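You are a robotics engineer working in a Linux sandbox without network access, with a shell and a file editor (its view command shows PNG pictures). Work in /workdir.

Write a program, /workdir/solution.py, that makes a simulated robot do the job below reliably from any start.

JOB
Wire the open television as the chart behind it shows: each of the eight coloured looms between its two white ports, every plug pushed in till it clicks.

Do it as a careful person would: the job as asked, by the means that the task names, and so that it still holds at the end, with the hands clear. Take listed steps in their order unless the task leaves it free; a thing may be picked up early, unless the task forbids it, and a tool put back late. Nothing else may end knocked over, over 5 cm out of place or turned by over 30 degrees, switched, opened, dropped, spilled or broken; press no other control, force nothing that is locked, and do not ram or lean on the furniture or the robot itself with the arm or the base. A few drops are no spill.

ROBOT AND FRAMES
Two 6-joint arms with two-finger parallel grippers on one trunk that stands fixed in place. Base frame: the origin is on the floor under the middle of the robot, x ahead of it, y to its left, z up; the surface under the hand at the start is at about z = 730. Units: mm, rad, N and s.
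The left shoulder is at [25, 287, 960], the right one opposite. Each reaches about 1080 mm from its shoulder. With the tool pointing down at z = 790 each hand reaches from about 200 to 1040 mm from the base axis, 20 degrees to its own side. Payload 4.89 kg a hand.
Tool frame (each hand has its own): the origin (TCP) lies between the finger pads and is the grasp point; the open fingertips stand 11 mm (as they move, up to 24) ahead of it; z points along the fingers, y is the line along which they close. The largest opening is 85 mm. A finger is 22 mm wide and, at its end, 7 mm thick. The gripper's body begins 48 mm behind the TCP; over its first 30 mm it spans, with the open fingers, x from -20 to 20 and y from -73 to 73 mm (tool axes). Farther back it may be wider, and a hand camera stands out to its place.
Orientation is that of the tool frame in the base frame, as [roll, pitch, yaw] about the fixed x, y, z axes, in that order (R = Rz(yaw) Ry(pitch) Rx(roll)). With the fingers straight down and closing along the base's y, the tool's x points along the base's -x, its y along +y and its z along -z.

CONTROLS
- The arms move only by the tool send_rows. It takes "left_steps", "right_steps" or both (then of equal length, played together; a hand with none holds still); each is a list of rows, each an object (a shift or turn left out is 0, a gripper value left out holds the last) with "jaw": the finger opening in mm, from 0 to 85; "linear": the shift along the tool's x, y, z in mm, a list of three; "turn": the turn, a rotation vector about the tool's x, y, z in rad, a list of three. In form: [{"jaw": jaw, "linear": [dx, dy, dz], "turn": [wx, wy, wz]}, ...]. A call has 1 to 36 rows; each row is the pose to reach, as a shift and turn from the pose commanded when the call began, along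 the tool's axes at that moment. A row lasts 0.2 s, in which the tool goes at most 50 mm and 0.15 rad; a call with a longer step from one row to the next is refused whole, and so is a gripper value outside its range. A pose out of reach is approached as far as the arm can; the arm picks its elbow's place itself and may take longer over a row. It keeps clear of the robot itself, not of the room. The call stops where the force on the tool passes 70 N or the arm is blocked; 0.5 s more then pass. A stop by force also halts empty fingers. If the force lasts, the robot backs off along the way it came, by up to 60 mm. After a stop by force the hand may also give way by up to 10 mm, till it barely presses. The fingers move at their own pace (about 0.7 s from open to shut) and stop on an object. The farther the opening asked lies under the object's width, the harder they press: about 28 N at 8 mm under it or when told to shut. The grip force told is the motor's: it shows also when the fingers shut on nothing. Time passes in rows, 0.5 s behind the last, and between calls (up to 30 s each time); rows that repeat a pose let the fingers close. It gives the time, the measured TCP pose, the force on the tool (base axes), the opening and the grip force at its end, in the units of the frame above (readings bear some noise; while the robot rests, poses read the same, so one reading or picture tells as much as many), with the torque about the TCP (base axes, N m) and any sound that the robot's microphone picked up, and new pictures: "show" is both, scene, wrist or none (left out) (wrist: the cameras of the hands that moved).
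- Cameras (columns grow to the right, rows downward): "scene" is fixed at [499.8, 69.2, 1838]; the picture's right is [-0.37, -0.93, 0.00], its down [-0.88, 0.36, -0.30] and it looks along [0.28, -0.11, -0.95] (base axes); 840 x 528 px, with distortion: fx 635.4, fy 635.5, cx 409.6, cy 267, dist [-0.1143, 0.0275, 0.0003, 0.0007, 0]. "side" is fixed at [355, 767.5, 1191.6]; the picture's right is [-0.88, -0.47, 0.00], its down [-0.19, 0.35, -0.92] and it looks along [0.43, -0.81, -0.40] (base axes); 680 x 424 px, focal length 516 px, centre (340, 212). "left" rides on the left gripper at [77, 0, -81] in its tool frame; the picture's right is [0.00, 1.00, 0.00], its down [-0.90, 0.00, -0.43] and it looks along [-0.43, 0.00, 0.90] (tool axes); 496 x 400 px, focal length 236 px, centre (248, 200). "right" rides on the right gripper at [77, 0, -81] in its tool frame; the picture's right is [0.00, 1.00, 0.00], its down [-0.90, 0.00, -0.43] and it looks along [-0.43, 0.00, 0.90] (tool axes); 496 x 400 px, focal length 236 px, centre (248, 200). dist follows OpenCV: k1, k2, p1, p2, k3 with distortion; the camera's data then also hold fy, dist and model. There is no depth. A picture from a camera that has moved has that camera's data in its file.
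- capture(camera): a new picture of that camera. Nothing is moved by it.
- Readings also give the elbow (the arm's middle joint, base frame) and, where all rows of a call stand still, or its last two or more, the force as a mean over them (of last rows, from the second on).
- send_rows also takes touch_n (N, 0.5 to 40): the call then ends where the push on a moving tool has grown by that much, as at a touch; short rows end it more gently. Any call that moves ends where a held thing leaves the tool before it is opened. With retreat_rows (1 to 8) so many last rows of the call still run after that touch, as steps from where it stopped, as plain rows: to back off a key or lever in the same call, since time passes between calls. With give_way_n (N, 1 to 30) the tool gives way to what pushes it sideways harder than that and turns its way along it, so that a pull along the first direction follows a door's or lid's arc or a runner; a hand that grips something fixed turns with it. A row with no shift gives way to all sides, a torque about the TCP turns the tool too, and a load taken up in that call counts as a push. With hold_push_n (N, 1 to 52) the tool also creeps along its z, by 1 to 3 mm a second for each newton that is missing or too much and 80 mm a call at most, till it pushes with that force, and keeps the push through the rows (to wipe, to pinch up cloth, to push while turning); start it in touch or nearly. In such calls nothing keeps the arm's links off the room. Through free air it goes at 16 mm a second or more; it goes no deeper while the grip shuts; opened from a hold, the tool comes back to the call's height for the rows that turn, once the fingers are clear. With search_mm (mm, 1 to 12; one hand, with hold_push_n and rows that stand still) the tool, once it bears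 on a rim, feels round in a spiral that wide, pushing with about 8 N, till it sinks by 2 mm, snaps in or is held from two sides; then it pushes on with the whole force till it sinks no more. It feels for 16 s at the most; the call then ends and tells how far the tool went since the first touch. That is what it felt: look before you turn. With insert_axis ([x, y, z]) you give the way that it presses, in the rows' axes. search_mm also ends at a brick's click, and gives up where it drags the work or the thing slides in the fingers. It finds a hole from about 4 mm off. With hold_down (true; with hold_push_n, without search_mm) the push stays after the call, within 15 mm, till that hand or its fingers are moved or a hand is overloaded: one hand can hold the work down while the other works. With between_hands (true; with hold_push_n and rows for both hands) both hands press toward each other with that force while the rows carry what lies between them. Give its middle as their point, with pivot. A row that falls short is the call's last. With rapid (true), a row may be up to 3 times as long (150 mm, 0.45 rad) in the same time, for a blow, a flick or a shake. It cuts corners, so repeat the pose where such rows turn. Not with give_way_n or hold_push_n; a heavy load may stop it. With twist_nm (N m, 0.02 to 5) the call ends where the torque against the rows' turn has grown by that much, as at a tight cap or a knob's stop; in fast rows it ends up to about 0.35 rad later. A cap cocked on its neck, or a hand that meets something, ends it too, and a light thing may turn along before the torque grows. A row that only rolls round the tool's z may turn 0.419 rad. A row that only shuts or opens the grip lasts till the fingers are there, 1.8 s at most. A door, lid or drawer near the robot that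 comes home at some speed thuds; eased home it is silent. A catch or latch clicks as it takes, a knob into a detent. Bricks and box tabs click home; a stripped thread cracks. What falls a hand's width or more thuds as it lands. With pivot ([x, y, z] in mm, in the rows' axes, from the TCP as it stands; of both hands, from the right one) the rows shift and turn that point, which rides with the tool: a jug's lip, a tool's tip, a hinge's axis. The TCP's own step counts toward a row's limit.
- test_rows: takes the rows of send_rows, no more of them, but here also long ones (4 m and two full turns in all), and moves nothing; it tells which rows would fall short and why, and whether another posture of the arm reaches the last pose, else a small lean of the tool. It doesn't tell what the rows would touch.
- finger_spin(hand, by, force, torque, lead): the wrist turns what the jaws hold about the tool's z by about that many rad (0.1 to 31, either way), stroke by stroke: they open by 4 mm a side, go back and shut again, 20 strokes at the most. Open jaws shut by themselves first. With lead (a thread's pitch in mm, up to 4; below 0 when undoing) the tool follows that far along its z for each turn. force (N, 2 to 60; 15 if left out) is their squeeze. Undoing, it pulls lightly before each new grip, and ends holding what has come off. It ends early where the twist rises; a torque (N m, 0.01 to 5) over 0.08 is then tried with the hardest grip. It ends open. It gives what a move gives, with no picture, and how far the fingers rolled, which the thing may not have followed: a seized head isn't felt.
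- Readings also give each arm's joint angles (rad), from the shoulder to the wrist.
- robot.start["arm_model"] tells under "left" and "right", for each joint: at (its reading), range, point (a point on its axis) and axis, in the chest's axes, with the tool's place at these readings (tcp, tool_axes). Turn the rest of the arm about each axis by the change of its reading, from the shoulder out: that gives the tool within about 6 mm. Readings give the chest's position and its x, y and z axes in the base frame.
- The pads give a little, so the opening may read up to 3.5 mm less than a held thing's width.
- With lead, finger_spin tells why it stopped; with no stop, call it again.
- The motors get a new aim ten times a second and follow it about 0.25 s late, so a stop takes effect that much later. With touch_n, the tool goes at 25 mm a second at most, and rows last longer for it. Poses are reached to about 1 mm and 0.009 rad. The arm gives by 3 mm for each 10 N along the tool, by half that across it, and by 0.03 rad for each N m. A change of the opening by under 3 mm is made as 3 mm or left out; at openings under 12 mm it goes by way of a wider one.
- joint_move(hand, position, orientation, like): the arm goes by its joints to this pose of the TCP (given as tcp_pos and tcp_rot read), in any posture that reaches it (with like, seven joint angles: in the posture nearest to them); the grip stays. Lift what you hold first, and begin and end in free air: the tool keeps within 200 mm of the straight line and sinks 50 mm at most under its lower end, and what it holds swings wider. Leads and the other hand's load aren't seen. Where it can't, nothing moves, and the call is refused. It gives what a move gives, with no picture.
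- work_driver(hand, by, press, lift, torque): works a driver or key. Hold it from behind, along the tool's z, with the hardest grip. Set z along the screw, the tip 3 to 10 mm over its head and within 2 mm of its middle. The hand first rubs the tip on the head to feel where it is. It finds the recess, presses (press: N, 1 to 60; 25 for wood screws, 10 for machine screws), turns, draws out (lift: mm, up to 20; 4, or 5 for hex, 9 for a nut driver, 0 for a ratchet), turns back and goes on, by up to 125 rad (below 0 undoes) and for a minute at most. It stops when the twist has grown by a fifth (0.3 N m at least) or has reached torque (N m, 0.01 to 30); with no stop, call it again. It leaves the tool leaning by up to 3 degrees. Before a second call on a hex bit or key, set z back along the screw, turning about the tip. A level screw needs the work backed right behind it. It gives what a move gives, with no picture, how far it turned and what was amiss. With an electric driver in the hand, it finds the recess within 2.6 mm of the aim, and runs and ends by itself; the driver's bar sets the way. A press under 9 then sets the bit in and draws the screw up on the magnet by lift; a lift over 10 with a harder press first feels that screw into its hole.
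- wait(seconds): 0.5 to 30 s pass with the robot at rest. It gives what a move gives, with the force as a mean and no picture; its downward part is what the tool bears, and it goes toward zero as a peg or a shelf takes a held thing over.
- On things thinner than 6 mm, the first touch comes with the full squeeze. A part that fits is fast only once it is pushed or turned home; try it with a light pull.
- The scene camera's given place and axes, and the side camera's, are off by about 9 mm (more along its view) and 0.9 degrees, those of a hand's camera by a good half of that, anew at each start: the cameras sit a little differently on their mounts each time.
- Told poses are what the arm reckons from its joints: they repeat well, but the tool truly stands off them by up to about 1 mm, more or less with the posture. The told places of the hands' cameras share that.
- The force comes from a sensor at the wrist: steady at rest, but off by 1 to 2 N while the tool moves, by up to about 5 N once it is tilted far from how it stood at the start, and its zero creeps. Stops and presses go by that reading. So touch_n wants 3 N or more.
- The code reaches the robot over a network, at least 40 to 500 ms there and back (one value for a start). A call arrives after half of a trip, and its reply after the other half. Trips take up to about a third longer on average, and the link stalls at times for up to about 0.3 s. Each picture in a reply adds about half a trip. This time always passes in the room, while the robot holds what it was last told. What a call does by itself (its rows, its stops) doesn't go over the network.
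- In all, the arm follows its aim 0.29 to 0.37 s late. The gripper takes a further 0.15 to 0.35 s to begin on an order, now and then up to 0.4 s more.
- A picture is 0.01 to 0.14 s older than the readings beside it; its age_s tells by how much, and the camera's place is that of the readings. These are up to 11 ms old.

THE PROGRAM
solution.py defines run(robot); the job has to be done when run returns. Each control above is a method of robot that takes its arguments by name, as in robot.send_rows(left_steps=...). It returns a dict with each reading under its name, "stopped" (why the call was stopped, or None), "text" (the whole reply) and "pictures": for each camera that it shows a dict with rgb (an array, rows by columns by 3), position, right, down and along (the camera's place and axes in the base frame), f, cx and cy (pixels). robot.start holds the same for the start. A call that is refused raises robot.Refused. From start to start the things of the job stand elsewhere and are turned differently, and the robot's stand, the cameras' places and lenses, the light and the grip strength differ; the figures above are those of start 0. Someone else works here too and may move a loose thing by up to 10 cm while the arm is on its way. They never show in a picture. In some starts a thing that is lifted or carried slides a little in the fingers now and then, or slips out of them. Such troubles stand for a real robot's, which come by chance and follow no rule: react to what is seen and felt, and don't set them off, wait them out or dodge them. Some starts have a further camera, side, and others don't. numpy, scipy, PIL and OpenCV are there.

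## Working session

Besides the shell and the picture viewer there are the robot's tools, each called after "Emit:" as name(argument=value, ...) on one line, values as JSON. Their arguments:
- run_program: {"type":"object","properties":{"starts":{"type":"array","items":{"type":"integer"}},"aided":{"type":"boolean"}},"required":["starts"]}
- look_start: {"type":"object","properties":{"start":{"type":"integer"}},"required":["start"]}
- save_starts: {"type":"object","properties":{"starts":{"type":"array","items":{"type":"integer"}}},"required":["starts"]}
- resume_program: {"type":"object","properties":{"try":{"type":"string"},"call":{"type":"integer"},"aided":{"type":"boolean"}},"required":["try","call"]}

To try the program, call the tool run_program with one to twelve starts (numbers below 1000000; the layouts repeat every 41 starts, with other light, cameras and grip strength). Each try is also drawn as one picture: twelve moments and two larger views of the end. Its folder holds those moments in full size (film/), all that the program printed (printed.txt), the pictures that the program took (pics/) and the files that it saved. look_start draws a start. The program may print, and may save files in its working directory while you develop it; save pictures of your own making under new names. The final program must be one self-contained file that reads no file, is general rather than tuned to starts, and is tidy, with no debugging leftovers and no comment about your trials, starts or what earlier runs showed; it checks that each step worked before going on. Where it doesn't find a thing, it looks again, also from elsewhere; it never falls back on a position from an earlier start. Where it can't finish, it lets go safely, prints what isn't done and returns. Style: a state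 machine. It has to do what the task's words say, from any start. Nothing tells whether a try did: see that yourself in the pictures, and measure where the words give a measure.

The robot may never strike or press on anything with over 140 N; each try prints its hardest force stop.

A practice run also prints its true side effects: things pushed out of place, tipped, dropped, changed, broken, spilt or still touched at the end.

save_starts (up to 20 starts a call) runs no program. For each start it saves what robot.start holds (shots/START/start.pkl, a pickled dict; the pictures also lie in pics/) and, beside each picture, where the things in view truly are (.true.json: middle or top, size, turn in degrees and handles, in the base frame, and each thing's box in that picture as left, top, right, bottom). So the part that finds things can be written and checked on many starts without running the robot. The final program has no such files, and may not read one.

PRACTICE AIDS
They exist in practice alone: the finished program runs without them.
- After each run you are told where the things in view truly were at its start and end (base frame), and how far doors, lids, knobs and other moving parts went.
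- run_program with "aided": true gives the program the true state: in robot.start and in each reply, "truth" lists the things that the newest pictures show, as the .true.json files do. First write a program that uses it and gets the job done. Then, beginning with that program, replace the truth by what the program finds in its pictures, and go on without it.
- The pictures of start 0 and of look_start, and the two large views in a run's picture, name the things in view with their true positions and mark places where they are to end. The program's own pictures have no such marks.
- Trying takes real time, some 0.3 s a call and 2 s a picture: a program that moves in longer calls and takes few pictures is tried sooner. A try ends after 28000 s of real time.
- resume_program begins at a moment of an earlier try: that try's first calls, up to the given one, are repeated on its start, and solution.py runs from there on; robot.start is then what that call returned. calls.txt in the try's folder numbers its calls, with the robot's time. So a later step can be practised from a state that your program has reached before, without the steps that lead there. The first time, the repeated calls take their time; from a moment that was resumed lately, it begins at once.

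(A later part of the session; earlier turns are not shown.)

```bash
cd /workdir; cat dev/parts/p3.py dev/parts/p4.py dev/parts/p5.py
```

```text
# ---------------------------------------------------- fitting edge models

RISING, FALLING, ANY, OUTLINE = range(4)


class Edges:
    """Points along the edges of a model.  Each has its edge's direction, the
    direction across it, and the kind of change that is expected that way."""

    def __init__(self):
        self.parts = []

    def add(self, start, end, across, kind, facing=UP, spacing=2.0):
        """The edge shows to a camera on the side that it is facing."""
        start, end = np.asarray(start, float), np.asarray(end, float)
        length = norm(end - start)
        for share in np.linspace(0, 1, max(2, int(length / spacing) + 1)):
            self.parts.append((start + share * (end - start),
                               (end - start) / length, across, facing, kind))

    def close(self):
        columns = [np.array(column) for column in zip(*self.parts)]
        self.points, self.along, self.across, self.facing, self.kind = columns
        return self


@dataclass
class Matches:
    """Model points, and the lines in a picture on which they should lie."""
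    view: View
    points: np.ndarray
    normals: np.ndarray
    targets: np.ndarray
    sought: int

    def misses(self, model_to_camera):
        pixels = self.view.pixels(apply(model_to_camera, self.points))
        return np.sum((pixels - self.targets) * self.normals, axis=1)

    def share_met(self, model_to_camera, tolerance=0.8):
        met = np.abs(self.misses(model_to_camera)) < tolerance
        return met.sum() / max(self.sought, 1)


def match_edges(view, edges, visible, model_to_camera, reach, likeness=None):
    """Seek each visible edge point up to reach pixels across its edge."""
    def pixels(points):
        return view.pixels(apply(model_to_camera, points))

    spots = pixels(edges.points)
    along = pixels(edges.points + 0.1 * edges.along) - spots
    along /= norm(along, axis=1, keepdims=True) + 1e-9
    normals = along[:, ::-1] * (1, -1)
    across = pixels(edges.points + 0.1 * edges.across) - spots
    normals *= np.sign(np.sum(normals * across, axis=1, keepdims=True))
    points, kind = edges.points[visible], edges.kind[visible, None]
    spots, along, normals = spots[visible], along[visible], normals[visible]
    if not visible.any():
        return Matches(view, points, normals, spots, 0)

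    offsets = np.arange(-reach - 1, reach + 1.01, 0.25)
    lines = spots[:, None] + offsets[:, None] * normals[:, None]
    profile = np.mean([sample(view.rgb, lines + side * along[:, None])
                       for side in (-1, 0, 1)], axis=0)
    change, offsets = profile[:, 4:] - profile[:, :-4], offsets[2:-2]
    brighter = change @ (0.3, 0.5, 0.2)
    strength = np.select([kind == RISING, kind == FALLING],
                         [brighter, -brighter], norm(change, axis=2) / 1.5)
    merit = strength * np.exp(-0.5 * (offsets / reach) ** 2)
    if likeness is not None:
        lines, step = lines[:, 2:-2], 1.5 * normals[:, None]
        inside, outside = (sample(likeness, lines + side * step)
                           for side in (1, -1))
        merit *= np.where(kind == OUTLINE, np.maximum(inside - outside, 0), 1)
    peak = np.zeros(strength.shape, bool)
    peak[:, 1:-1] = ((strength[:, 1:-1] >= strength[:, :-2])
                     & (strength[:, 1:-1] > strength[:, 2:]))
    merit = np.where(peak, merit, 0)
    best = merit.argmax(axis=1)[:, None]
    height = np.take_along_axis(strength, best, axis=1)
    weight = (np.maximum(strength - 0.6 * height, 0)
              * (np.abs(offsets - offsets[best]) < 1.3))
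    offset = (weight * offsets).sum(axis=1) / (weight.sum(axis=1) + 1e-9)
    found = merit.max(axis=1) > 5
    targets = spots + offset[:, None] * normals
    return Matches(view, points[found], normals[found], targets[found],
                   len(points))


def solve_step(misses, slack, scale):
    """The nudge that best meets the edges; slack is its expected size."""
    step, slack = np.zeros(len(slack)), np.asarray(slack, float)
    for _ in range(4):
        now = misses(step)
        slopes = np.transpose([(misses(step + 1e-3 * change) - now) / 1e-3
                               for change in np.diag(slack)])
        weight = 1 / (scale ** 2 + now ** 2) / (1 + (now / 3 / scale) ** 2)
        normal = slopes.T @ (slopes * weight[:, None]) + np.eye(len(slack))
        pull = slopes.T @ (weight * now) + step / slack
        step = step - slack * np.linalg.solve(normal, pull)
    return step


# ------------------------------------------------ finding the television

def television_edges():
    edges = Edges()
    for name, (x0, x1, y0, y1) in BOARDS.items():
        if name.startswith("SPK"):
            continue
        for start, end, inward in (((x0, y0 + 4), (x0, y1 - 4), AWAY),
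                                   ((x1, y0 + 4), (x1, y1 - 4), TOWARD),
                                   ((x0 + 4, y0), (x1 - 4, y0), LEFTWARD),
                                   ((x0 + 4, y1), (x1 - 4, y1), RIGHTWARD)):
            if start[0] < 100:
                edges.add((*start, BOARD), (*end, BOARD), heading(inward), ANY,
                          heading(inward) + 0.02 * UP, spacing=6)
    for loom in LOOMS:
        for port in loom.ports:
            add_port_edges(edges, port, loom.width)
    return edges.close()


def add_port_edges(edges, port, width):
    place = frame((port.x, port.y, BOARD), port.inward)
    inward, left = place[:3, 0], place[:3, 1]
    mouth, half, top = width / 2 - 0.75, width / 2 + 1.27, PORT_TOP - BOARD

    def add(start, end, across, kind, facing):
        edges.add(apply(place, start), apply(place, end), across, kind, facing)

    open_side = -inward - 0.4 * UP
    add((0, 1 - mouth, 1.85), (0, mouth - 1, 1.85), UP, FALLING, open_side)
    add((0, 1 - mouth, 9.7), (0, mouth - 1, 9.7), -UP, FALLING, open_side)
    add((0.94, 2 - half, top), (0.94, half - 2, top), inward, RISING,
        inward - 0.3 * UP)
    for side in (-1, 1):
        add((0, side * mouth, 3.3), (0, side * mouth, 8.2), -side * left,
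            FALLING, open_side)
    if port.name == "LIGHT":
        return
    back = PORT_DEPTH - 0.94
    add((back, 2 - half, top), (back, half - 2, top), -inward, RISING,
        -inward - 0.6 * UP)
    for side in (-1, 1):
        y = side * (half - 0.94)
        add((2, y, top), (PORT_DEPTH - 2, y, top), -side * left, RISING,
            -side * left - 0.6 * UP)


TELEVISION = television_edges()


def chroma(rgb):
    logs = np.log(rgb + 4.0)
    return logs[..., :2] - logs[..., 1:]


def find_boards(view, area, yaws):
    """The place of the orange and green boards within an area, as a frame,
    and the share of their faces that was seen there."""
    cell = 2.5
    xs, ys = np.arange(*area[:2], cell), np.arange(*area[2:], cell)
    x, y = np.meshgrid(xs, ys, indexing="ij")
    points = np.dstack([x, y, np.full_like(x, BOARD)])
    red, green = np.moveaxis(chroma(view.read(view.rgb, points)), -1, 0)
    free = view.shows(points)
    seen = {("POWER", "SWITCH"): free & (red > 0.15) & (green > 0.35),
            ("MAIN", "PANEL"): free & (red < -0.3) & (green > 0.15)}
    rows, columns = 64, 96
    x, y = np.mgrid[-rows:rows + 1, -columns:columns + 1] * cell
    best = (-np.inf, None)
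    for yaw in yaws:
        u = x * np.cos(yaw) + y * np.sin(yaw)
        v = y * np.cos(yaw) - x * np.sin(yaw)
        score = faces = 0
        for names, image in seen.items():
            face = np.any([within(BOARDS[name], u, v) for name in names], 0)
            pattern = np.where(face, 1.0, -within(CASE, u, v).astype(float))
            score += cv2.matchTemplate(np.float32(image), np.float32(pattern),
                                       cv2.TM_CCORR)
            faces += face.sum()
        i, j = np.unravel_index(score.argmax(), score.shape)
        if score[i, j] / faces > best[0]:
            best = (score[i, j] / faces,
                    frame((xs[i + rows], ys[j + columns], 0), yaw))
    return best[::-1]


def match_television(view, reach, farthest=380.0):
    camera = view.camera
    sight = camera[:3, 3] - TELEVISION.points
    visible = ((np.sum(sight * TELEVISION.facing, axis=1) > 0)
               & (norm(sight, axis=1) < farthest)
               & view.shows(TELEVISION.points))
    return match_edges(view, TELEVISION, visible, inv(camera), reach)


def register(view, slack, reaches, farthest=380.0):
    """Correct a view's pose so that the television's edges fit it."""
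    for reach in reaches:
        matches = match_television(view, reach, farthest)
        view.correction = np.eye(4)
        tool, mount = view.tool, view.hand.mount
        view.correction = nudge(solve_step(
            lambda step: matches.misses(inv(tool @ nudge(step) @ mount)),
            slack, scale=reach / 3))
    return matches


def register_widely(view):
    """Register a view whose pose may be a centimetre off."""
    trials = []
    for shift in itertools.product((0, -7, 7), (0, -7, 7), (0,)):
        view.correction = frame(shift)
        matches = register(view, [8] * 3 + [0.025] * 3, (6, 4, 3, 2, 1.5))
        trials.append((matches.share_met(inv(view.camera)), view.correction,
                       matches))
    share, view.correction, matches = max(trials, key=lambda trial: trial[0])
    return matches, share


def calibrate(hands, sightings):
    """Solve for the cameras' mounts and the television's place at once."""
    start = hands[0].base_to_tv
    mounts = [hand.mount for hand in hands]

    def adopt(step):
        for index, hand in enumerate(hands):
            hand.base_to_tv = frame(step[:3], step[3]) @ start
            hand.mount = mounts[index] @ nudge(step[4 + 6 * index:][:6])

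    def misses(step):
        adopt(step)
        return np.concatenate([seen.misses(inv(seen.view.camera))
                               for seen in sightings])

    for seen in sightings:
        seen.view.correction = np.eye(4)
    for scale in (20, 2, 0.7):
        slack = [10, 10, 0.01, 0.03] + ([6] * 3 + [0.02] * 3) * len(hands)
        adopt(solve_step(misses, slack, scale))
        start, mounts = hands[0].base_to_tv, [hand.mount for hand in hands]
    return np.median(np.abs(misses(np.zeros(len(slack)))))


def balance_white(hand, views):
    """Scale the camera's channels so that the steel pan is grey and the
    white board has a set brightness."""
    def colour(area, height):
        x, y = np.mgrid[area[0]:area[1]:3.0, area[2]:area[3]:3.0]
        points = np.dstack([x, y, np.full_like(x, height)])
        return np.median(np.vstack([view.read(view.rgb, points)[view.shows(points)]
                                    for view in views]), axis=0)

    grey = colour((-80, -10, -190, 190), PAN)
    white = colour((-125, -110, 12, 68), BOARD)
    hand.gain = np.float32(200 / grey / np.mean(white / grey))


# ------------------------------------------------------- seeing the looms

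HIDDEN, ON_BENCH, ON_PAN = range(3)
NO_LOOM, UNSEEN = -1, -2
SHEENS = (0, 45)
COARSEST_SCALE = 0.7


def floor_image(view):
    """For each pixel, whether it shows the bench, the pan or neither."""
    image = np.full(view.clear.shape, HIDDEN, np.uint8)
    to_camera = inv(view.camera)

    def paint(corners, value):
        view.paint(image, apply(to_camera, corners), value)

    paint(box_corners(BENCH_AREA[:2], BENCH_AREA[2:], (BENCH,)), ON_BENCH)
    chart = box_corners((0, 20), (-CHART_HALF, CHART_HALF), (BENCH, CHART_TOP))
    chart[:, 0] += CHART_FOOT + CHART_SLOPE * (chart[:, 2] - BENCH)
    paint(chart, HIDDEN)
    paint(box_corners(CASE[:2], CASE[2:], (BENCH, PAN)), HIDDEN)
    paint(box_corners(PAN_AREA[:2], PAN_AREA[2:], (PAN,)), ON_PAN)
    for (x0, x1, y0, y1), foot, top in SOLIDS:
        paint(box_corners((x0 - 1, x1 + 1), (y0 - 1, y1 + 1), (foot, top)), HIDDEN)
    image[view.clear == 0] = HIDDEN
    return image


def floor_colour(rgb, floor):
    """The colour that the bare floor would have at each pixel."""
    result = np.full_like(rgb, 100)
    tint = chroma(rgb)
    shown = [kind for kind in (ON_BENCH, ON_PAN) if np.sum(floor == kind) > 300]
    for kind in sorted(shown, key=lambda kind: -np.sum(floor == kind)):
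        area = floor == kind
        bare = area & (norm(tint - np.median(tint[area], axis=0), axis=2) < 0.13)
        weighted = np.dstack([rgb * bare[..., None], bare]).astype(np.float32)
        spread = (cv2.GaussianBlur(weighted, (0, 0), 6)
                  + 0.02 * cv2.blur(weighted, (91, 91))
                  + 1e-4 * weighted.mean(axis=(0, 1)))
        colour = spread[..., :3] / (spread[..., 3:] + 1e-9)
        fresh = area | (result == 100).all(axis=2)
        result[fresh] = colour[fresh]
    return result


def shade_image(ground, floor):
    """How much of the usual light falls on the floor at each pixel."""
    light, shade = ground.sum(axis=2), np.ones(floor.shape, np.float32)
    for area in (floor == ON_BENCH, floor == ON_PAN):
        if area.any():
            shade[area] = np.clip(light[area] / np.median(light[area]) / 0.8, 0.45, 1)
    return shade[..., None]


class Colours:
    """A view taken apart: each pixel as a blend of one loom and the floor."""

    def __init__(self, view):
        self.view, self.floor = view, floor_image(view)
        rows, columns = np.indices(self.floor.shape)
        self.spots = view.locate(columns, rows, PLUG_HALF
                                 + np.where(self.floor == ON_BENCH, BENCH, PAN))
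        self.scale = view.scale(self.spots)
        rgb = cv2.GaussianBlur(view.rgb, (0, 0), 0.7) * view.hand.gain
        ground = floor_colour(rgb, self.floor)
        shade = shade_image(ground, self.floor)
        rgb, ground = rgb / shade, ground / shade

        def extended(colour):
            """A fourth channel asks that the shares add up to about one."""
            return np.concatenate([colour, np.full_like(colour[..., :1], 22)], -1)

        def dot(a, b):
            return np.einsum("...i,...i", a, b)

        rgb, ground = extended(rgb), extended(ground)
        gg, gp, pp = dot(ground, ground), dot(ground, rgb), dot(rgb, rgb)
        shares, misfits = [], []
        for loom, sheen in itertools.product(LOOMS, SHEENS):
            colour = extended(np.float32(loom.colour) + sheen)
            cc, cg, cp = colour @ colour, ground @ colour, rgb @ colour
            bare = np.maximum((cc * gp - cg * cp) / (cc * gg - cg * cg), 0)
            own = np.maximum((cp - bare * cg) / cc, 0)
            share = own / (own + bare + 1e-6)
            misfit = np.sqrt(np.maximum(pp - own * cp - bare * gp, 0))
            shares.append(share)
            misfits.append(np.where(share > (0.7 if sheen else 0), misfit, np.inf))
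        shares, misfits = (np.reshape(stack, (len(LOOMS), len(SHEENS), *gg.shape))
                           for stack in (shares, misfits))
        shares = np.where(misfits[:, 0] <= misfits[:, 1], shares[:, 0], shares[:, 1])
        misfits = misfits.min(axis=1)
        plain = np.sqrt(np.maximum(pp - gp * gp / gg, 0))
        coloured = (plain > 9) & (rgb[..., :3].max(axis=2) > 34)
        fits = coloured & (misfits < np.minimum(misfits.min(axis=0) + 5,
                                                0.7 * plain))
        self.shares = np.float32(shares * fits)
        best = misfits.argmin(axis=0)
        share = np.take_along_axis(self.shares, best[None], axis=0)[0]
        self.labels = np.where(share > 0.35, best, NO_LOOM)

    def likeness(self, loom):
        return self.shares[LOOMS.index(loom)]


# ------------------------------------------------------- seeing the plugs

STRIP_FROM, STRIP_TO = -2.45, 2.9
BEVEL = 0.2


def plug_boxes(loom):
    """The low and high corners of a plug's body and of its nose."""
    half = loom.width / 2
    return np.array([[(PLUG_REAR, -half, -PLUG_HALF), (PLUG_SHOULDER, half, PLUG_HALF)],
                     [(PLUG_SHOULDER, 1.5 - half, -NOSE_HALF),
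                      (PLUG_NOSE, half - 1.5, NOSE_HALF)]])


def crossings(points, eye, box):
    """Whether each point's line of sight meets a box before or behind it."""
    sight = points - eye + 1e-6
    near, far = (box[0] + 0.05 - eye) / sight, (box[1] - 0.05 - eye) / sight
    enter = np.minimum(near, far).max(axis=1)
    meets = enter < np.maximum(near, far).min(axis=1)
    return meets & (enter < 1), meets & (enter >= 1)


def plug_edges(loom, eye, with_strips):
    """A plug's edges as they show from an eye, given in the plug's frame,
    and which of their points are in sight."""
    edges, axes = Edges(), np.eye(3)
    boxes = plug_boxes(loom) + [[[BEVEL], [-BEVEL]], [[0], [0]]]
    for box, (i, j, k) in itertools.product(boxes, ((0, 1, 2), (1, 2, 0), (2, 0, 1))):
        for high_j, high_k in itertools.product((0, 1), (0, 1)):
            start = box[0].copy()
            start[[j, k]] = box[high_j, j], box[high_k, k]
            end = start + axes[i] * (box[1, i] - box[0, i])
            faces = axes[[j, k]] * [[2 * high_j - 1], [2 * high_k - 1]]
            facing = faces @ (eye - start) / norm(eye - start)
            if facing.max() > 0 and not 0 < facing.min() < 0.2:
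                edges.add(start + axes[i], end - axes[i], -faces[facing.argmin()],
                          ANY if facing.min() > 0 else OUTLINE, spacing=1.2)
    top = np.sign(eye[2]) * PLUG_HALF
    pitch = loom.width / (loom.pins + 1)
    for y in (np.arange(loom.pins) - (loom.pins - 1) / 2) * pitch:
        if with_strips:
            for x in (STRIP_FROM, STRIP_TO):
                edges.add((x, y - 0.1, top), (x, y + 0.1, top), axes[0], ANY)
    edges.close()
    visible = np.ones(len(edges.points), bool)
    for box in boxes:
        before, behind = crossings(edges.points, eye, box)
        visible &= ~before
        edges.kind[behind] = ANY
    x, y, z = edges.points.T
    wires = (x < PLUG_REAR + 0.5) & (np.abs(y) < loom.width / 2 - 1.5) & (z * top < 0)
    return edges, visible & ~wires


def match_plug(colours, loom, plug, reach, held=False):
    view = colours.view
    eye = apply(inv(plug), view.camera[:3, 3])
    edges, visible = plug_edges(loom, eye, norm(eye) < 210 and reach <= 2)
    if not held:
        visible &= view.shows(apply(plug, edges.points))
    return match_edges(view, edges, visible, inv(view.camera) @ plug, reach,
                       colours.likeness(loom))


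def fit_plug(pictures, loom, guess, slack, reaches=(3, 2, 1.5, 1.5), held=False):
    """Refine a plug's frame in one or more pictures.  Also gives the share
    of its edges that were met."""
    plug = guess
    for reach in reaches:
        found = [(match_plug(colours, loom, plug, reach, held),
                  inv(colours.view.camera)) for colours in pictures]
        plug = guess @ nudge(solve_step(
            lambda step: np.concatenate([matches.misses(camera @ guess @ nudge(step))
                                         for matches, camera in found]),
            slack, scale=reach / 2.5))
    met = sum(matches.share_met(camera @ plug) * matches.sought
              for matches, camera in found)
    return plug, met / max(sum(matches.sought for matches, _ in found), 40)


def plug_evidence(colours, loom):
    """An image: +1 for the loom, -1 for anything else, 0 where hidden."""
    own = np.uint8(colours.likeness(loom) > 0.45)
    own = cv2.morphologyEx(own, cv2.MORPH_CLOSE, np.ones((5, 5), np.uint8))
    evidence = np.float32(own) * 2 - 1
    evidence[colours.floor == HIDDEN] *= 0.3
    evidence[colours.view.clear == 0] = 0
    return evidence


def plug_pattern(view, loom, plug, corner, size):
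    """How a plug, the wires behind it and the ground around it would count."""
    body, nose = (box_corners(*box.T) for box in plug_boxes(loom))
    half = loom.width / 2
    around = box_corners((PLUG_REAR - 3, PLUG_NOSE + 7), (-half - 3, half + 3), (-5, 5))
    wake = box_corners((PLUG_REAR - 9, PLUG_REAR), (1 - half, half - 1), (-5, 3))
    wires = np.vstack([box_corners((PLUG_REAR,), (3 - half, half - 3), (0, 2)),
                       box_corners((PLUG_REAR - 9,), (-1, 1), (-1, 1))])
    strips = box_corners((STRIP_FROM - 0.5, STRIP_TO + 0.5), (1 - half, half - 1), (PLUG_HALF,))
    pattern = np.zeros((size, size), np.float32)
    for corners, value in ((around, -0.7), (wake, 0), (wires, 0.7), (nose, 1), (body, 1),
                           (strips, 0)):
        outline = view.project(apply(plug, corners)) - corner
        cv2.fillConvexPoly(pattern, cv2.convexHull(np.int32(outline * 8)), value, shift=3)
    return pattern


def cord_behind(colours, loom, plug):
    """How much more of the loom's colour trails behind a plug than ahead."""
    radius, angle = np.mgrid[17:36:3.0, -0.5:0.51:0.04]
    fan = np.dstack([radius * np.cos(angle), radius * np.sin(angle), 0 * angle - 2])
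    behind, ahead = (
        np.minimum(colours.view.read(colours.likeness(loom), apply(plug, fan * (way, 1, 1)))
                   .max(axis=1), 0.5).mean() for way in (-1, 1))
    return 2 * (behind - ahead)


def seek_plug(colours, loom, spot, evidence, radius=9.0):
    """The best frame for a plug that lies near a spot, and how well its
    outline agrees with the picture."""
    view = colours.view
    middle = np.array([spot[0], spot[1], floor_height(*spot[:2]) + PLUG_HALF])
    scale, centre = view.scale(middle), view.project(middle)
    half, play = int(34 * scale), int(radius * scale)
    size = 2 * half + 1
    area = cv2.warpAffine(evidence, np.c_[np.eye(2), half + play - centre],
                          (size + 2 * play,) * 2)
    trials = []
    for yaw in np.radians(np.arange(0, 360, 10)):
        pattern = plug_pattern(view, loom, frame(middle, yaw), centre - half, size)
        scores = cv2.matchTemplate(area, pattern, cv2.TM_CCORR) / np.abs(pattern).sum()
        _, score, _, place = cv2.minMaxLoc(scores)
        plug = frame(view.locate(*(centre + place - play), middle[2]), yaw)
        trials.append((score + 0.2 * cord_behind(colours, loom, plug), plug, score))
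    return max(trials, key=lambda trial: trial[0])[1:]


def colour_agrees(view, loom, plug):
    """Whether the plain part of a plug's top has this loom's colour."""
    top = np.sign(plug[2, 2]) * PLUG_HALF
    patch = box_corners((-10.5, -8, -5.5), (-3, 0, 3), (top,))
    seen = np.median(view.read(view.rgb, apply(plug, patch)), axis=0) * view.hand.gain

    def unlikeness(other):
        colours = np.add(other.colour, np.linspace(0, SHEENS[1], 4)[:, None])
        tint = np.arcsinh(chroma(seen) / 0.6) - np.arcsinh(chroma(colours) / 0.6)
        light = 0.5 * np.log((seen.sum() + 1) / colours.sum(axis=1))
        return norm(np.c_[tint, light], axis=1).min()

    return unlikeness(loom) < min(map(unlikeness, LOOMS)) + 0.08


def plug_corners(loom, plug, margin=0.0):
    half = loom.width / 2 + margin
    return apply(plug, box_corners((PLUG_REAR - margin, PLUG_NOSE + margin),
                                   (-half, half), (-PLUG_HALF, PLUG_HALF)))


def in_sight(view, loom, plug, margin):
    return (view.shows(plug_corners(loom, plug, margin)).all()
            and view.scale(plug[:3, 3]) > COARSEST_SCALE)


@dataclass(eq=False)
class Plug:
    """A loose plug, as last seen."""
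    loom: Loom
    frame: np.ndarray
    score: float


def plug_candidates(colours, loom, taken):
    """What could be plugs of a loom, apart from those at the frames that are
    taken.  A plug is thicker than its cord."""
    view, evidence = colours.view, plug_evidence(colours, loom)
    thickness = cv2.distanceTransform(np.uint8(evidence > 0), cv2.DIST_L2, 5) / colours.scale
    thickness[(colours.floor == HIDDEN) | (colours.scale < COARSEST_SCALE)] = 0
    for _ in range(5):
        _, peak, _, pixel = cv2.minMaxLoc(thickness)
        if peak < 3.4:
            break
        spot, scale = colours.spots[pixel[::-1]], colours.scale[pixel[::-1]]
        cv2.circle(thickness, pixel, int(15 * scale), 0, -1)
        if any(distance(frame(spot), other) < 22 for other in taken):
            continue
        guess, score = seek_plug(colours, loom, spot, evidence, 11)
        if score > 0.28:
            plug, met = fit_plug([colours], loom, guess, [2, 2, 0.1, 1e-3, 1e-3, 0.1], (2, 1.5))
            if score + met > 0.65 and colour_agrees(view, loom, plug):
                yield Plug(loom, plug, score + met)


def find_plugs(colours, looms, taken):
    """The plugs that a picture shows whole, the clearest first."""
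    found = []
    candidates = [plug for loom in looms for plug in plug_candidates(colours, loom, taken)]
    for plug in sorted(candidates, key=lambda plug: -plug.score):
        if all(distance(plug.frame, other.frame) > (24 if other.loom is plug.loom else 11)
               for other in found):
            found.append(plug)
    return [plug for plug in found if in_sight(colours.view, plug.loom, plug.frame, 2)]


def measure_plug(pictures, loom, near):
    """A plug's place and tilt from two close pictures; None if it is gone."""
    found = [seek_plug(colours, loom, near[:3, 3], plug_evidence(colours, loom), 14)
             for colours in pictures]
    if min(score for _, score in found) < 0.3:
        return None
    eyes = [colours.view.camera[:3, 3] for colours in pictures]
    rays = [(plug[:3, 3] - eye) / norm(plug[:3, 3] - eye)
            for (plug, _), eye in zip(found, eyes)]
    across = [np.eye(3) - np.outer(ray, ray) for ray in rays]
    middle = np.linalg.solve(sum(across), sum(a @ eye for a, eye in zip(across, eyes)))
    best, score = max(found, key=lambda entry: entry[1])
    guesses = [best, frame(middle, yaw_of(best))]
    guesses += [frame(middle, yaw_of(best), pitch) for pitch in (-0.2, 0.2)]
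    plug, met = max((fit_plug(pictures, loom, guess, [3, 3, 1.5, 0.1, 0.1, 0.15])
                     for guess in guesses), key=lambda fit: fit[1])
    if met < 0.3 or not colour_agrees(pictures[-1].view, loom, plug):
        return None
    return Plug(loom, plug, score + met)
```

```bash
cd /workdir; cat dev/parts/p6.py dev/parts/p7.py dev/parts/p8.py
```

```text
# -------------------------------------------------------------- the layout

CELL = 1.5


class Layout:
    """What is known of the looms: the ports that are filled, the loose plugs,
    a map of the colours on the floor, and the cords traced on that map."""

    def __init__(self):
        x, y = np.mgrid[BENCH_AREA[0]:BENCH_AREA[1]:CELL,
                        BENCH_AREA[2]:BENCH_AREA[3]:CELL]
        self.points = np.dstack([x, y, floor_height(x, y) + CORD / 2])
        self.floor = np.where(within(CASE, x, y), ON_PAN, ON_BENCH)
        self.bare = (within(PAN_AREA, x, y) | ~within(CASE, x, y))
        self.bare &= within(BENCH_AREA, x, y, -CELL)
        for rectangle, _, _ in SOLIDS:
            self.bare &= ~within(rectangle, x, y)
        self.labels = np.full(x.shape, UNSEEN)
        self.seated, self.plugs, self.cords = set(), [], {}

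    def cells(self, points):
        index = np.rint((np.asarray(points)[..., :2] - self.points[0, 0, :2]) / CELL)
        index = np.clip(index, 0, np.subtract(self.labels.shape, 1)).astype(int)
        return index[..., 0], index[..., 1]

    def seats(self, loom):
        return [port.seat() for port in loom.ports if port in self.seated]

    def open_ports(self, loom):
        return [port for port in loom.ports if port not in self.seated]

    def loose(self, loom):
        return [plug for plug in self.plugs if plug.loom is loom]

    def ends(self, loom):
        return self.seats(loom) + [plug.frame for plug in self.loose(loom)]

    def add(self, plug):
        """A new sighting replaces older ones at that place, and the poorest
        if the loom would have more than two plugs."""
        rivals = [old for old in self.loose(plug.loom)
                  if distance(old.frame, plug.frame) > 24]
        rivals = sorted([plug, *rivals], key=lambda rival: -rival.score)
        self.plugs = [old for old in self.plugs if old.loom is not plug.loom]
        self.plugs += rivals[:len(self.open_ports(plug.loom))]

    def forget(self, loom):
        self.plugs = [plug for plug in self.plugs if plug.loom is not loom]
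        self.labels[self.labels == LOOMS.index(loom)] = UNSEEN

    def update(self, colours):
        view = colours.view
        floor, labels = (view.read(np.int16(image), self.points, cv2.INTER_NEAREST)
                         for image in (colours.floor, colours.labels))
        seen = (floor == self.floor) & (view.scale(self.points) > COARSEST_SCALE)
        self.labels[seen] = labels[seen]
        self.plugs = [plug for plug in self.plugs
                      if not in_sight(view, plug.loom, plug.frame, 5)]
        for plug in find_plugs(colours, filter(self.open_ports, LOOMS),
                               [port.seat() for port in self.seated]):
            self.add(plug)

    def trace_cords(self):
        self.cords = {loom: self.trace(loom) for loom in LOOMS if self.ends(loom)}

    def trace(self, loom):
        """The points of a cord from its first known end to the other, or as
        far as it can be followed."""
        own = self.labels == LOOMS.index(loom)
        middle = np.minimum(ndimage.gaussian_filter(np.float32(own), 0.8) / 0.8, 1)
        toll = (1 + (1 - middle) * np.where(self.labels == NO_LOOM, 9, 3)).ravel()
        width = own.shape[1]
        steps = {1: 1.0, width - 1: 1.41, width: 1.0, width + 1: 1.41}
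        graph = sparse.diags([(toll[:-k] + toll[k:]) * length * CELL / 2
                              for k, length in steps.items()], list(steps), format="csr")
        roots = [np.ravel_multi_index(self.cells(apply(end, (PLUG_REAR - 2, 0, 0))), own.shape)
                 for end in self.ends(loom)]
        costs, previous = dijkstra(graph, False, roots[0], True, limit=5 * loom.span)
        points = self.points.reshape(-1, 3)
        if len(roots) > 1 and np.isfinite(costs[roots[1]]):
            path = [roots[1]]
        else:
            gain = norm(points - points[roots[0]], axis=1) - 0.3 * costs
            path = [gain.argmax()]
        while previous[path[-1]] >= 0:
            path.append(previous[path[-1]])
        return ndimage.gaussian_filter1d(points[path[::-1]], 2, axis=0, mode="nearest")

    def outline(self, loom):
        """Points along a loom's cord and over its plugs."""
        x, y = np.mgrid[PLUG_REAR:PLUG_NOSE:2.0, 2 - loom.width / 2:loom.width / 2 - 1:2.0]
        face = np.dstack([x, y, 0 * x]).reshape(-1, 3)
        return np.vstack([self.cords.get(loom, np.empty((0, 3))),
                          *[apply(end, face) for end in self.ends(loom)]])

    def covering(self, upper, lower):
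        """The point at which one loom lies on another, if it does.  Where
        two looms meet, the upper one's colour shows."""
        one, other = self.outline(upper), self.outline(lower)
        meet = cdist(one[:, :2], other[:, :2]) < 2
        points = np.vstack([one[meet.any(axis=1)], other[meet.any(axis=0)]])
        above, below = (self.labels[self.cells(points)] == LOOMS.index(loom)
                        for loom in (upper, lower))
        return points[above].mean(axis=0) if above.sum() > 1.5 * below.sum() + 1 else None

    def covers(self, loom):
        """The unwired looms that lie on this one, and where they do."""
        points = {other: self.covering(other, loom) for other in LOOMS
                  if other is not loom and self.open_ports(other)}
        return {other: point for other, point in points.items() if point is not None}

    def room(self, loom):
        """Two maps of distances: to the nearest solid thing or plug of
        another loom, and to the nearest cord of another loom."""
        plugs, cords = np.ones((2, *self.labels.shape), bool)
        for other in LOOMS:
            for end in self.seats(other) if other is loom else self.ends(other):
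                plugs[self.cells(plug_corners(other, end))] = False
            if other is not loom and other in self.cords:
                cords[self.cells(self.cords[other])] = False
        return [CELL * cv2.distanceTransform(np.uint8(free), cv2.DIST_L2, 5)
                for free in (plugs & self.bare, cords)]


# --------------------------------------------------------------- obstacles

WRIST_RADII = (62.0, 62.0, 58.0)


@lru_cache(maxsize=None)
def gripper_spheres(jaw):
    """Middles and radii: points on the fingers, balls for body and camera."""
    weights = [(np.outer((1 - u, u), np.outer((1 - v, v), (1 - w, w)))).ravel()
               for u in (0, 0.33, 0.66) for v in (0, 0.5, 1) for w in (0, 1)]
    points = np.vstack([np.array(weights) @ piece for piece in finger_pieces(jaw)])
    balls = np.array([(0, 0, -95, 42), (0, 0, -135, 46), (0, 0, -180, 46),
                      (82, 0, -92, 34), (50, 0, -125, 28)], float)
    return np.vstack([points, balls[:, :3]]), np.r_[np.zeros(len(points)), balls[:, 3]]


def fixed_boxes():
    """The room and the set as boxes, each a frame and its half sizes.  The
    floors are sunk a little, since the fingertips work right above them."""
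    x0, x1, y0, y1 = CASE
    rim = [((x0, PAN_AREA[0], y0, y1), BENCH, PAN), ((PAN_AREA[1], x1, y0, y1), BENCH, PAN),
           ((x0, x1, y0, PAN_AREA[2]), BENCH, PAN), ((x0, x1, PAN_AREA[3], y1), BENCH, PAN)]
    room = [(BENCH_AREA, 0, BENCH - 6), (CASE, BENCH, PAN - 6),
            ((BACK_WALL, 900, -900, 900), 0, 2500), ((-900, 900, -900, RIGHT_WALL), 0, 2500)]
    for (x0, x1, y0, y1), foot, top in (*SOLIDS, *rim, *room):
        low, high = np.array([x0, y0, foot]), np.array([x1, y1, top])
        yield frame((low + high) / 2), (high - low) / 2
    chart = frame((CHART_FOOT, 0, BENCH), pitch=np.arctan(CHART_SLOPE))
    yield chart @ frame((40, 0, 165)), np.array([40, CHART_HALF + 3, 165])


class Obstacles:
    """All that a hand has to keep clear of."""

    def __init__(self, layout, apart_from=None):
        plugs = [(loom, seat) for loom in LOOMS for seat in layout.seats(loom)]
        plugs += [(plug.loom, plug.frame) for plug in layout.plugs if plug is not apart_from]
        boxes = [*fixed_boxes(), *[(place, (PLUG_NOSE, loom.width / 2, PLUG_HALF))
                                   for loom, place in plugs]]
        self.inverses = inv(np.array([place for place, _ in boxes]))
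        self.halves = np.array([half for _, half in boxes], float)

    def gap(self, hand, tool, jaw):
        """How near the hand and the wrist come to anything."""
        middles, radii = gripper_spheres(round(jaw))
        middles = np.vstack([apply(tool, middles), hand.posture(tool)[3]])
        local = self.inverses[:, :3, :3] @ middles.T + self.inverses[:, :3, 3:]
        outside = np.maximum(np.abs(local) - self.halves[..., None], 0)
        gaps = np.sqrt((outside ** 2).sum(axis=1).min(axis=0))
        return (gaps - np.r_[radii, WRIST_RADII]).min()

    def cost(self, hand, tool, jaw):
        """Nothing where the hand has room; infinite where it cannot be."""
        if not hand.reaches(tool):
            return np.inf
        gap = self.gap(hand, tool, jaw)
        return np.inf if gap < 1 else 0.4 * max(0.0, 4.5 - gap)

    def passes(self, hand, waypoints, jaw, gap=1.0):
        return all(self.gap(hand, tool, jaw) >= gap for tool in hand.path(waypoints, 25))


# ------------------------------------------------------------------- grips

# Leans and rolls of the hand against a plug, with what they cost.
LEANS = {0: 0, 0.17: 0.25, -0.17: 0.2, 0.33: 0.8, -0.33: 0.6, 0.52: 1.5, -0.52: 1.3,
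         0.72: 1.7, -0.68: 2.6, 0.92: 2.6}
ROLLS = {0: 0, 0.1: 0.9, -0.1: 0.9, 0.2: 2.4, -0.2: 2.4}
TIP_GAP = 1.0
RELEASE_PLAY = 8.0


@dataclass(eq=False)
class Grip:
    """How a hand takes a piece of a loom: a plug, or a spot on the cord."""
    hand: Hand
    loom: Loom
    plug: Plug | None
    piece: np.ndarray
    tool: np.ndarray
    jaw: float
    cost: float

    def __post_init__(self):
        """The pads bring the piece in line with themselves."""
        self.held = inv(self.tool) @ self.piece
        if self.plug:
            self.held = centred(self.held)

    @property
    def width(self):
        return self.loom.width if self.plug else CORD

    def carrying(self, piece):
        """The tool's frame when the piece is at this one."""
        return piece @ inv(self.held)


def centred(held):
    """A plug's frame in the tool, once it lies flat between the pads."""
    across = np.array([0, np.sign(held[1, 1]), 0])
    along = held[:3, 0] * (1, 0, 1) / np.hypot(held[0, 0], held[2, 0])
    result = frame(held[:3, 3] * (1, 0, 1))
    result[:3, :3] = np.transpose([along, across, np.cross(along, across)])
    return result


def tip_corners(jaw):
    return box_corners((-11, 11), (-jaw / 2 - 7, jaw / 2 + 7), (fingertip(jaw),))


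def leaning(yaw, lean, roll, camera_ahead):
    """A tool frame whose fingers lean toward yaw, the camera on either side."""
    tool = tool_frame((0, 0, 0), yaw, lean, roll)
    return tool @ frame(yaw=np.pi) if camera_ahead else tool


def finger_place(loom, lean, camera_ahead, lift):
    """The tool in a plug's frame: the tips lift above its underside, and as
    far forward as leaves the port free."""
    tool = leaning(0, lean, 0, camera_ahead)
    tip = fingertip(loom.width)
    x, z = np.mgrid[-11:11.1:1.0, tip - 30:tip + 0.1:1.0]
    face = apply(tool, np.dstack([x, 0 * x, z]).reshape(-1, 3))
    rise = lift - PLUG_HALF - face[:, 2].min()
    front = face[face[:, 2] + rise < PORT_TOP - PORT_AXIS + 2, 0].max()
    return shifted(tool, (PLUG_SHOULDER - 3.2 - front, 0, rise))


def over_floor(tool, jaws, floor):
    """The tool, raised so that the fingertips stay above a height."""
    lowest = min(apply(tool, tip_corners(jaw))[:, 2].min() for jaw in jaws)
    return shifted(tool, max(0.0, floor - lowest) * UP)


def cords_in_reach(layout, loom, tool, jaw, piece):
    """How many points of cords lie where the fingers come down and shut."""
    count = 0
    for other, cord in layout.cords.items():
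        if other is loom:
            cord = cord[norm(cord - piece[:3, 3], axis=1) > 36]
        local = apply(inv(tool), cord)
        count += np.sum((np.abs(local[:, 0]) < 14) & (np.abs(local[:, 1]) < jaw / 2 + 10)
                        & (local[:, 2] < fingertip(jaw) + 7))
    return count


def plug_grips(layout, plug, hands):
    """The ways to take a plug by its sides."""
    loom, obstacles = plug.loom, Obstacles(layout, plug)
    place = frame(plug.frame[:3, 3], yaw_of(plug.frame), pitch_of(plug.frame))
    floor = floor_height(*place[:2, 3])
    for hand, lean, ahead in itertools.product(hands, LEANS, (False, True)):
        best = None
        for roll, (play, cramped) in itertools.product(ROLLS, ((13, 0), (7, 0.5))):
            cost, jaw = LEANS[lean] + ROLLS[roll] + cramped, loom.width + play
            if best and best.cost <= cost:
                continue
            tool = place @ frame(roll=roll) @ finger_place(loom, lean, ahead, TIP_GAP)
            tool = over_floor(tool, (jaw, loom.width), floor + (0 if roll else TIP_GAP))
            if cords_in_reach(layout, loom, tool, jaw, place):
                tool = over_floor(tool, (jaw,), floor + CORD + 0.6)
                cost += 0.8 + 2 * abs(lean) + 12 * abs(roll)
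            if not hand.reaches(tool, -30):
                break
            cost += obstacles.cost(hand, tool, jaw)
            if cost < (best.cost if best else np.inf):
                best = Grip(hand, loom, plug, place, tool, jaw, cost)
        if best:
            yield best


def cord_grips(layout, loom, hands):
    """The ways to take a cord, if need be at a slant, near a loose end."""
    cord, obstacles = layout.cords.get(loom, ()), Obstacles(layout)
    spots = [(index, 1) for index in range(len(cord) - 14, 24, -8)]
    if not layout.seats(loom):
        spots = spots[:6] + [(index, -1) for index in range(14, min(60, len(cord) - 6), 8)]
    for (index, way), hand in itertools.product(spots, hands):
        shown = layout.labels[layout.cells(cord[index - 4:index + 5])]
        if np.mean(shown == LOOMS.index(loom)) < 0.5:
            continue
        piece = frame(cord[index], bearing_of(way * (cord[index + 5] - cord[index - 5])))
        remote = CELL * (len(cord) - index if way > 0 else index)
        grips = []
        for lean, skew, ahead in itertools.product(
                (0, 0.3, -0.3, 0.55, -0.55, 0.8, -0.8), (0, 0.4, -0.4, 0.75, -0.75), (False, True)):
            cost = 0.015 * remote + 2 * abs(lean) + 2 * abs(skew)
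            if grips and cost > min(grip.cost for grip in grips):
                continue
            jaw = 13 + (22 if lean else 30) * abs(skew)
            tool = leaning(yaw_of(piece) + skew, lean, 0, ahead)
            corners = apply(tool, tip_corners(CORD))
            lowest = corners[corners[:, 2] < corners[:, 2].min() + 0.1].mean(axis=0)
            tool = shifted(tool, cord[index] - lowest + (0.3 - CORD / 2) * UP)
            cost += obstacles.cost(hand, tool, jaw)
            if np.isfinite(cost):
                cost += 3 * bool(cords_in_reach(layout, loom, tool, jaw, piece))
                grips.append(Grip(hand, loom, None, piece, tool, jaw, cost))
        yield from sorted(grips, key=lambda grip: grip.cost)[:2]


# ---------------------------------------------------------------- planning

HOVER_SHORT, HOVER_HEIGHT = 12.0, 14.0
OVER_PLUGS, OVER_PARTS = 794.0, 816.0
HANG_BEHIND, LAY_DRAG = 80.0, 28.0
STRIP = -45.0
SHIFT_COST, TRANSFER_COST = 5.0, 3.0


@dataclass
class Leg:
    """A stretch of a route, as frames of the piece that is held.  While the
    loom hangs free, the hand may tilt and turn as its arm needs."""
    frames: list
    hanging: bool = False


@dataclass
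class Plan:
    """Carry a piece to a port, or, without a port, put it down elsewhere."""
    grip: Grip
    legs: list
    port: Port | None
    cost: float

    def tools(self, leg):
        hand = self.grip.hand
        return [hand.stretched(self.grip.carrying(piece)) for piece in leg.frames]


def hover(port):
    return shifted(port.seat(HOVER_SHORT), HOVER_HEIGHT * UP)


def at_height(piece, height):
    return frame((*piece[:2, 3], height), yaw_of(piece))


def sweep(start, goal, turn):
    """Frames from start to goal that turn by the given angle."""
    return [frame(start[:3, 3] + share * (goal - start)[:3, 3], yaw_of(start) + share * turn)
            for share in np.linspace(0, 1, int(abs(turn) / 0.7) + 2)]


def bending(anchor, piece):
    """The angle through which a cord turns from a seated plug to a piece."""
    chord = bearing_of((piece - anchor)[:2, 3] + 15 * heading(yaw_of(anchor))[:2])
    return wrap(chord - yaw_of(anchor) - np.pi) + wrap(yaw_of(piece) - chord)


def shortfall(distances, wanted):
    return float(np.maximum(1 - np.asarray(distances) / wanted, 0).max())


class Planner:
    """Finds the cheapest next step for one loom."""

    def __init__(self, layout, loom, failures):
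        self.layout, self.loom, self.failures = layout, loom, failures
        self.anchor = next(iter(layout.seats(loom)), None)
        self.covers = list(layout.covers(loom).values())
        self.room, self.cord_room = layout.room(loom)
        self.obstacles = Obstacles(layout)
        self.lays = {}

    def best(self, hands, near=None, shifts_done=0):
        """With near, only grips close to that frame are considered."""
        def usable(grips):
            grips = [grip for grip in grips if near is None or distance(grip.piece, near) < 30]
            for grip in grips:
                grip.cost += self.drawback(grip)
            return grips

        grips = usable(grip for plug in self.layout.loose(self.loom)
                       for grip in plug_grips(self.layout, plug, hands))
        plan = self.first_feasible(self.insertions(grips))
        surcharge = 2.0 * shifts_done
        if plan is None or plan.cost > TRANSFER_COST + surcharge:
            plan = self.first_feasible(self.transfers(grips, TRANSFER_COST + surcharge), plan)
        if plan is None or plan.cost > SHIFT_COST + surcharge:
            grips += usable(cord_grips(self.layout, self.loom, hands))
            plan = self.first_feasible(self.shifts(grips, SHIFT_COST + surcharge), plan)
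        return plan

    def drawback(self, grip):
        """The cost of a grip that failed before, or that would draw most of
        the loom through under another."""
        failed = sum(norm(difference(tool, grip.tool) * (1, 1, 1, 60, 60, 60)) < 8
                     for tool in self.failures)
        under = sum(1 - min(1, norm((point - grip.piece[:3, 3])[:2]) / self.loom.span)
                    for point in self.covers)
        return 2.0 * failed + 2.5 * under

    def first_feasible(self, options, rival=None):
        """Options are a cost, a grip, a port and a function for the legs."""
        for cost, grip, port, legs in sorted(options, key=lambda option: option[0])[:400]:
            if cost >= (rival.cost if rival else np.inf):
                break
            plan = Plan(grip, legs(), port, cost)
            if self.feasible(plan):
                return plan
        return rival

    def feasible(self, plan):
        """Whether the arm can follow without unwinding or meeting anything."""
        grip, hand = plan.grip, plan.grip.hand
        tools = [shifted(grip.tool, 10 * UP)]
        for leg in plan.legs:
            for tool in plan.tools(leg):
                turn = hand.coordinates(tool)[3] - hand.coordinates(tools[-1])[3]
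                if not hand.reaches(tool, -70 if leg.hanging else 0):
                    return False
                if abs(turn) > 2.2 and not leg.hanging:
                    return False
                tools.append(tool)
        return Obstacles(self.layout, grip.plug).passes(hand, tools, grip.width)

    def insertions(self, grips):
        for grip, port in itertools.product(grips, self.layout.open_ports(self.loom)):
            places = port.seat(1.5), port.seat(HOVER_SHORT)
            cost = grip.cost + max(self.obstacles.cost(grip.hand, grip.carrying(place),
                                                       grip.width + RELEASE_PLAY)
                                   for place in places)
            if not grip.hand.reaches(grip.carrying(hover(port))) or cost == np.inf:
                continue
            if self.anchor is not None:
                turn = bending(self.anchor, port.seat()) - bending(self.anchor, grip.piece)
                for extra, height, loop in ((0, OVER_PLUGS, 0), (0.2, OVER_PARTS, 0),
                                            (4, OVER_PARTS, -2 * np.pi * np.sign(turn))):
                    yield (cost + extra, grip, port,
                           partial(self.lead, grip, hover(port), turn + loop, height))
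            else:
                for extra, end in self.lays_for(port):
                    yield cost + extra, grip, port, partial(self.lay, grip, end, hover(port))

    def transfers(self, grips, cost):
        """Lay a free loom on the pan, where either hand can take it."""
        if self.anchor is not None:
            return
        for x, y, yaw in itertools.product((-60, -35), np.arange(-180, 181, 30),
                                           (LEFTWARD, RIGHTWARD)):
            goal = frame((x, y, PAN + PLUG_HALF + 1), yaw)
            extra = self.landing_cost(goal) + self.resting_cost(goal) + 0.002 * abs(y)
            for grip in grips if extra < 3 else ():
                if grip.hand.reaches(grip.carrying(goal)):
                    legs = partial(self.lay, grip, shifted(goal, 15 * UP), goal)
                    yield cost + extra + grip.cost, grip, None, legs

    def shifts(self, grips, cost):
        """Draw a piece a short way, to where its plug will lie free."""
        for grip in sorted(grips, key=lambda grip: grip.cost)[:8]:
            for extra, goal in self.resting_places(grip, grip.piece, (35, 60, 90, 120))[:12]:
                turn = wrap(yaw_of(goal) - yaw_of(grip.piece))
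                height = max(grip.piece[2, 3], goal[2, 3]) + 22
                yield cost + extra + grip.cost, grip, None, partial(self.lead, grip, goal, turn, height)

    def resting_places(self, grip, start, ways):
        """Where a held piece could be put down, with costs, cheapest first."""
        places = []
        ends = [inv(grip.piece) @ plug.frame for plug in self.layout.loose(self.loom)]
        end = min(ends, key=lambda end: norm(end[:2, 3]), default=frame((30, 0, 0)))
        if grip.plug or norm(end[:2, 3]) > 0.6 * self.loom.span:
            end = np.eye(4)
        rest = (PLUG_HALF if grip.plug else CORD / 2) + 1.5
        for way, angle, turn in itertools.product(ways, np.arange(0, 6.2, 0.52), (0, 0.6, -0.6)):
            x, y, _ = start[:3, 3] + way * heading(angle)
            goal = frame((x, y, floor_height(x, y) + rest), yaw_of(start) + turn)
            if self.anchor is not None and not (
                    0.3 < distance(goal @ end, self.anchor) / self.loom.span < 0.85):
                continue
            backward = max(0.0, -np.cos(angle - yaw_of(start)))
            cost = (self.resting_cost(goal @ end) + 0.5 * self.resting_cost(goal) + 0.8 * abs(turn)
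                    + way * (0.004 + 0.02 * backward) + 2 * (goal[2, 3] < start[2, 3] - 25))
            if self.room[self.layout.cells(goal[:3, 3])] > 12:
                places.append((cost, goal))
        return sorted(places, key=lambda place: place[0])

    def resting_cost(self, plug):
        """How badly a plug would lie here for being taken up again."""
        x, y, _ = plug[:3, 3]
        cells = self.layout.cells(apply(plug, [(-12, 0, 0), (4, 0, 0)]))
        half = self.loom.width / 2
        remote = 0 if within(PAN_AREA, x, y) else max(0, abs(y) - 350) + max(0, x - 60)
        return (5 * shortfall(self.room[cells], half + 20) + 0.03 * remote
                + 1.5 * shortfall(self.cord_room[cells], half + 12))

    def landing_cost(self, end):
        """How well a loom lands that is laid in a line behind this frame."""
        def behind(*lengths):
            return [end @ frame((-length, 0, 0)) for length in lengths]

        span = 0.97 * self.loom.span
        touch, *places = behind(span + LAY_DRAG, span, span - 22)
        if not within(PAN_AREA, *touch[:2, 3], -5):
            return np.inf
        line = self.layout.cells([place[:3, 3] for place in behind(*np.arange(30, span, 8))])
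        return (max(map(self.resting_cost, places))
                + 5 * shortfall(self.room[self.layout.cells(touch[:3, 3])], 20)
                + 1.5 * shortfall(self.room[line], 8))

    def lays_for(self, port):
        """The best frames at which to end laying a loom toward a port."""
        if port not in self.lays:
            options = []
            for turn, short, beyond in itertools.product(
                    np.arange(-1.75, 1.76, 0.125), (24, 48), (0, 25)):
                end = frame(port.seat(short)[:3, 3] + 22 * UP, port.inward + turn)
                end = end @ frame((beyond, 0, 0))
                cost = 0.25 * abs(turn) + 0.008 * (short - 24) + 0.02 * beyond
                options.append((cost + self.landing_cost(end), end))
            self.lays[port] = sorted(options, key=lambda option: option[0])[:6]
        return self.lays[port]

    def take_off(self, grip):
        """The first frames of any route: out of a port, if the plug is in one."""
        start = grip.piece
        for port in self.loom.ports:
            if grip.plug and distance(start, port.seat()) < 9:
                return [port.seat(HOVER_SHORT), hover(port)]
        return [shifted(start, 12 * UP)]

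    def lead(self, grip, goal, turn, height):
        """A low route for an end whose loom stays on the floor."""
        frames = self.take_off(grip)
        frames += sweep(at_height(frames[-1], height), at_height(goal, height), turn)
        return [Leg(frames + [goal])]

    def lay(self, grip, end, goal):
        """Peel the loom off the floor, carry it hanging over the strip, and
        lay it down in a line behind the end frame."""
        span, start = self.loom.span, grip.piece
        drop = span - 28
        others = [plug for plug in self.layout.loose(self.loom) if plug is not grip.plug]
        tail = (others[0].frame if others else start @ frame((-span, 0, 0)))[:3, 3]
        stretch = norm((start[:3, 3] - tail)[:2])
        way = heading(bearing_of(start[:3, 3] - tail))

        def arc(foot, way, yaw, length, share):
            reach = length - (length - HANG_BEHIND) * share ** 2
            return frame(foot + reach * way + drop * share * UP, yaw)

        lift = self.take_off(grip) + [arc(tail, way, yaw_of(start), max(stretch, HANG_BEHIND), share)
                                      for share in (0.35, 0.7, 1)]
        foot = end @ frame((-0.97 * span - LAY_DRAG, 0, 0))
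        foot = at_height(foot, PAN + PLUG_HALF)[:3, 3]
        down = [arc(foot, end[:3, 0], yaw_of(end), 0.97 * span + LAY_DRAG, share)
                for share in (1.1, 0.85, 0.6, 0.35)]
        height = OVER_PARTS + drop
        hub = frame((STRIP, np.clip(start[1, 3], -230, 230), height), yaw_of(start))
        travel = [at_height(lift[-1], height), hub, at_height(down[0], height)]
        turn = wrap(yaw_of(goal) - yaw_of(end))
        finish = sweep(end, at_height(goal, end[2, 3]), turn) + [goal]
        return [Leg(lift, True), Leg(travel, True), Leg(down + finish)]
```

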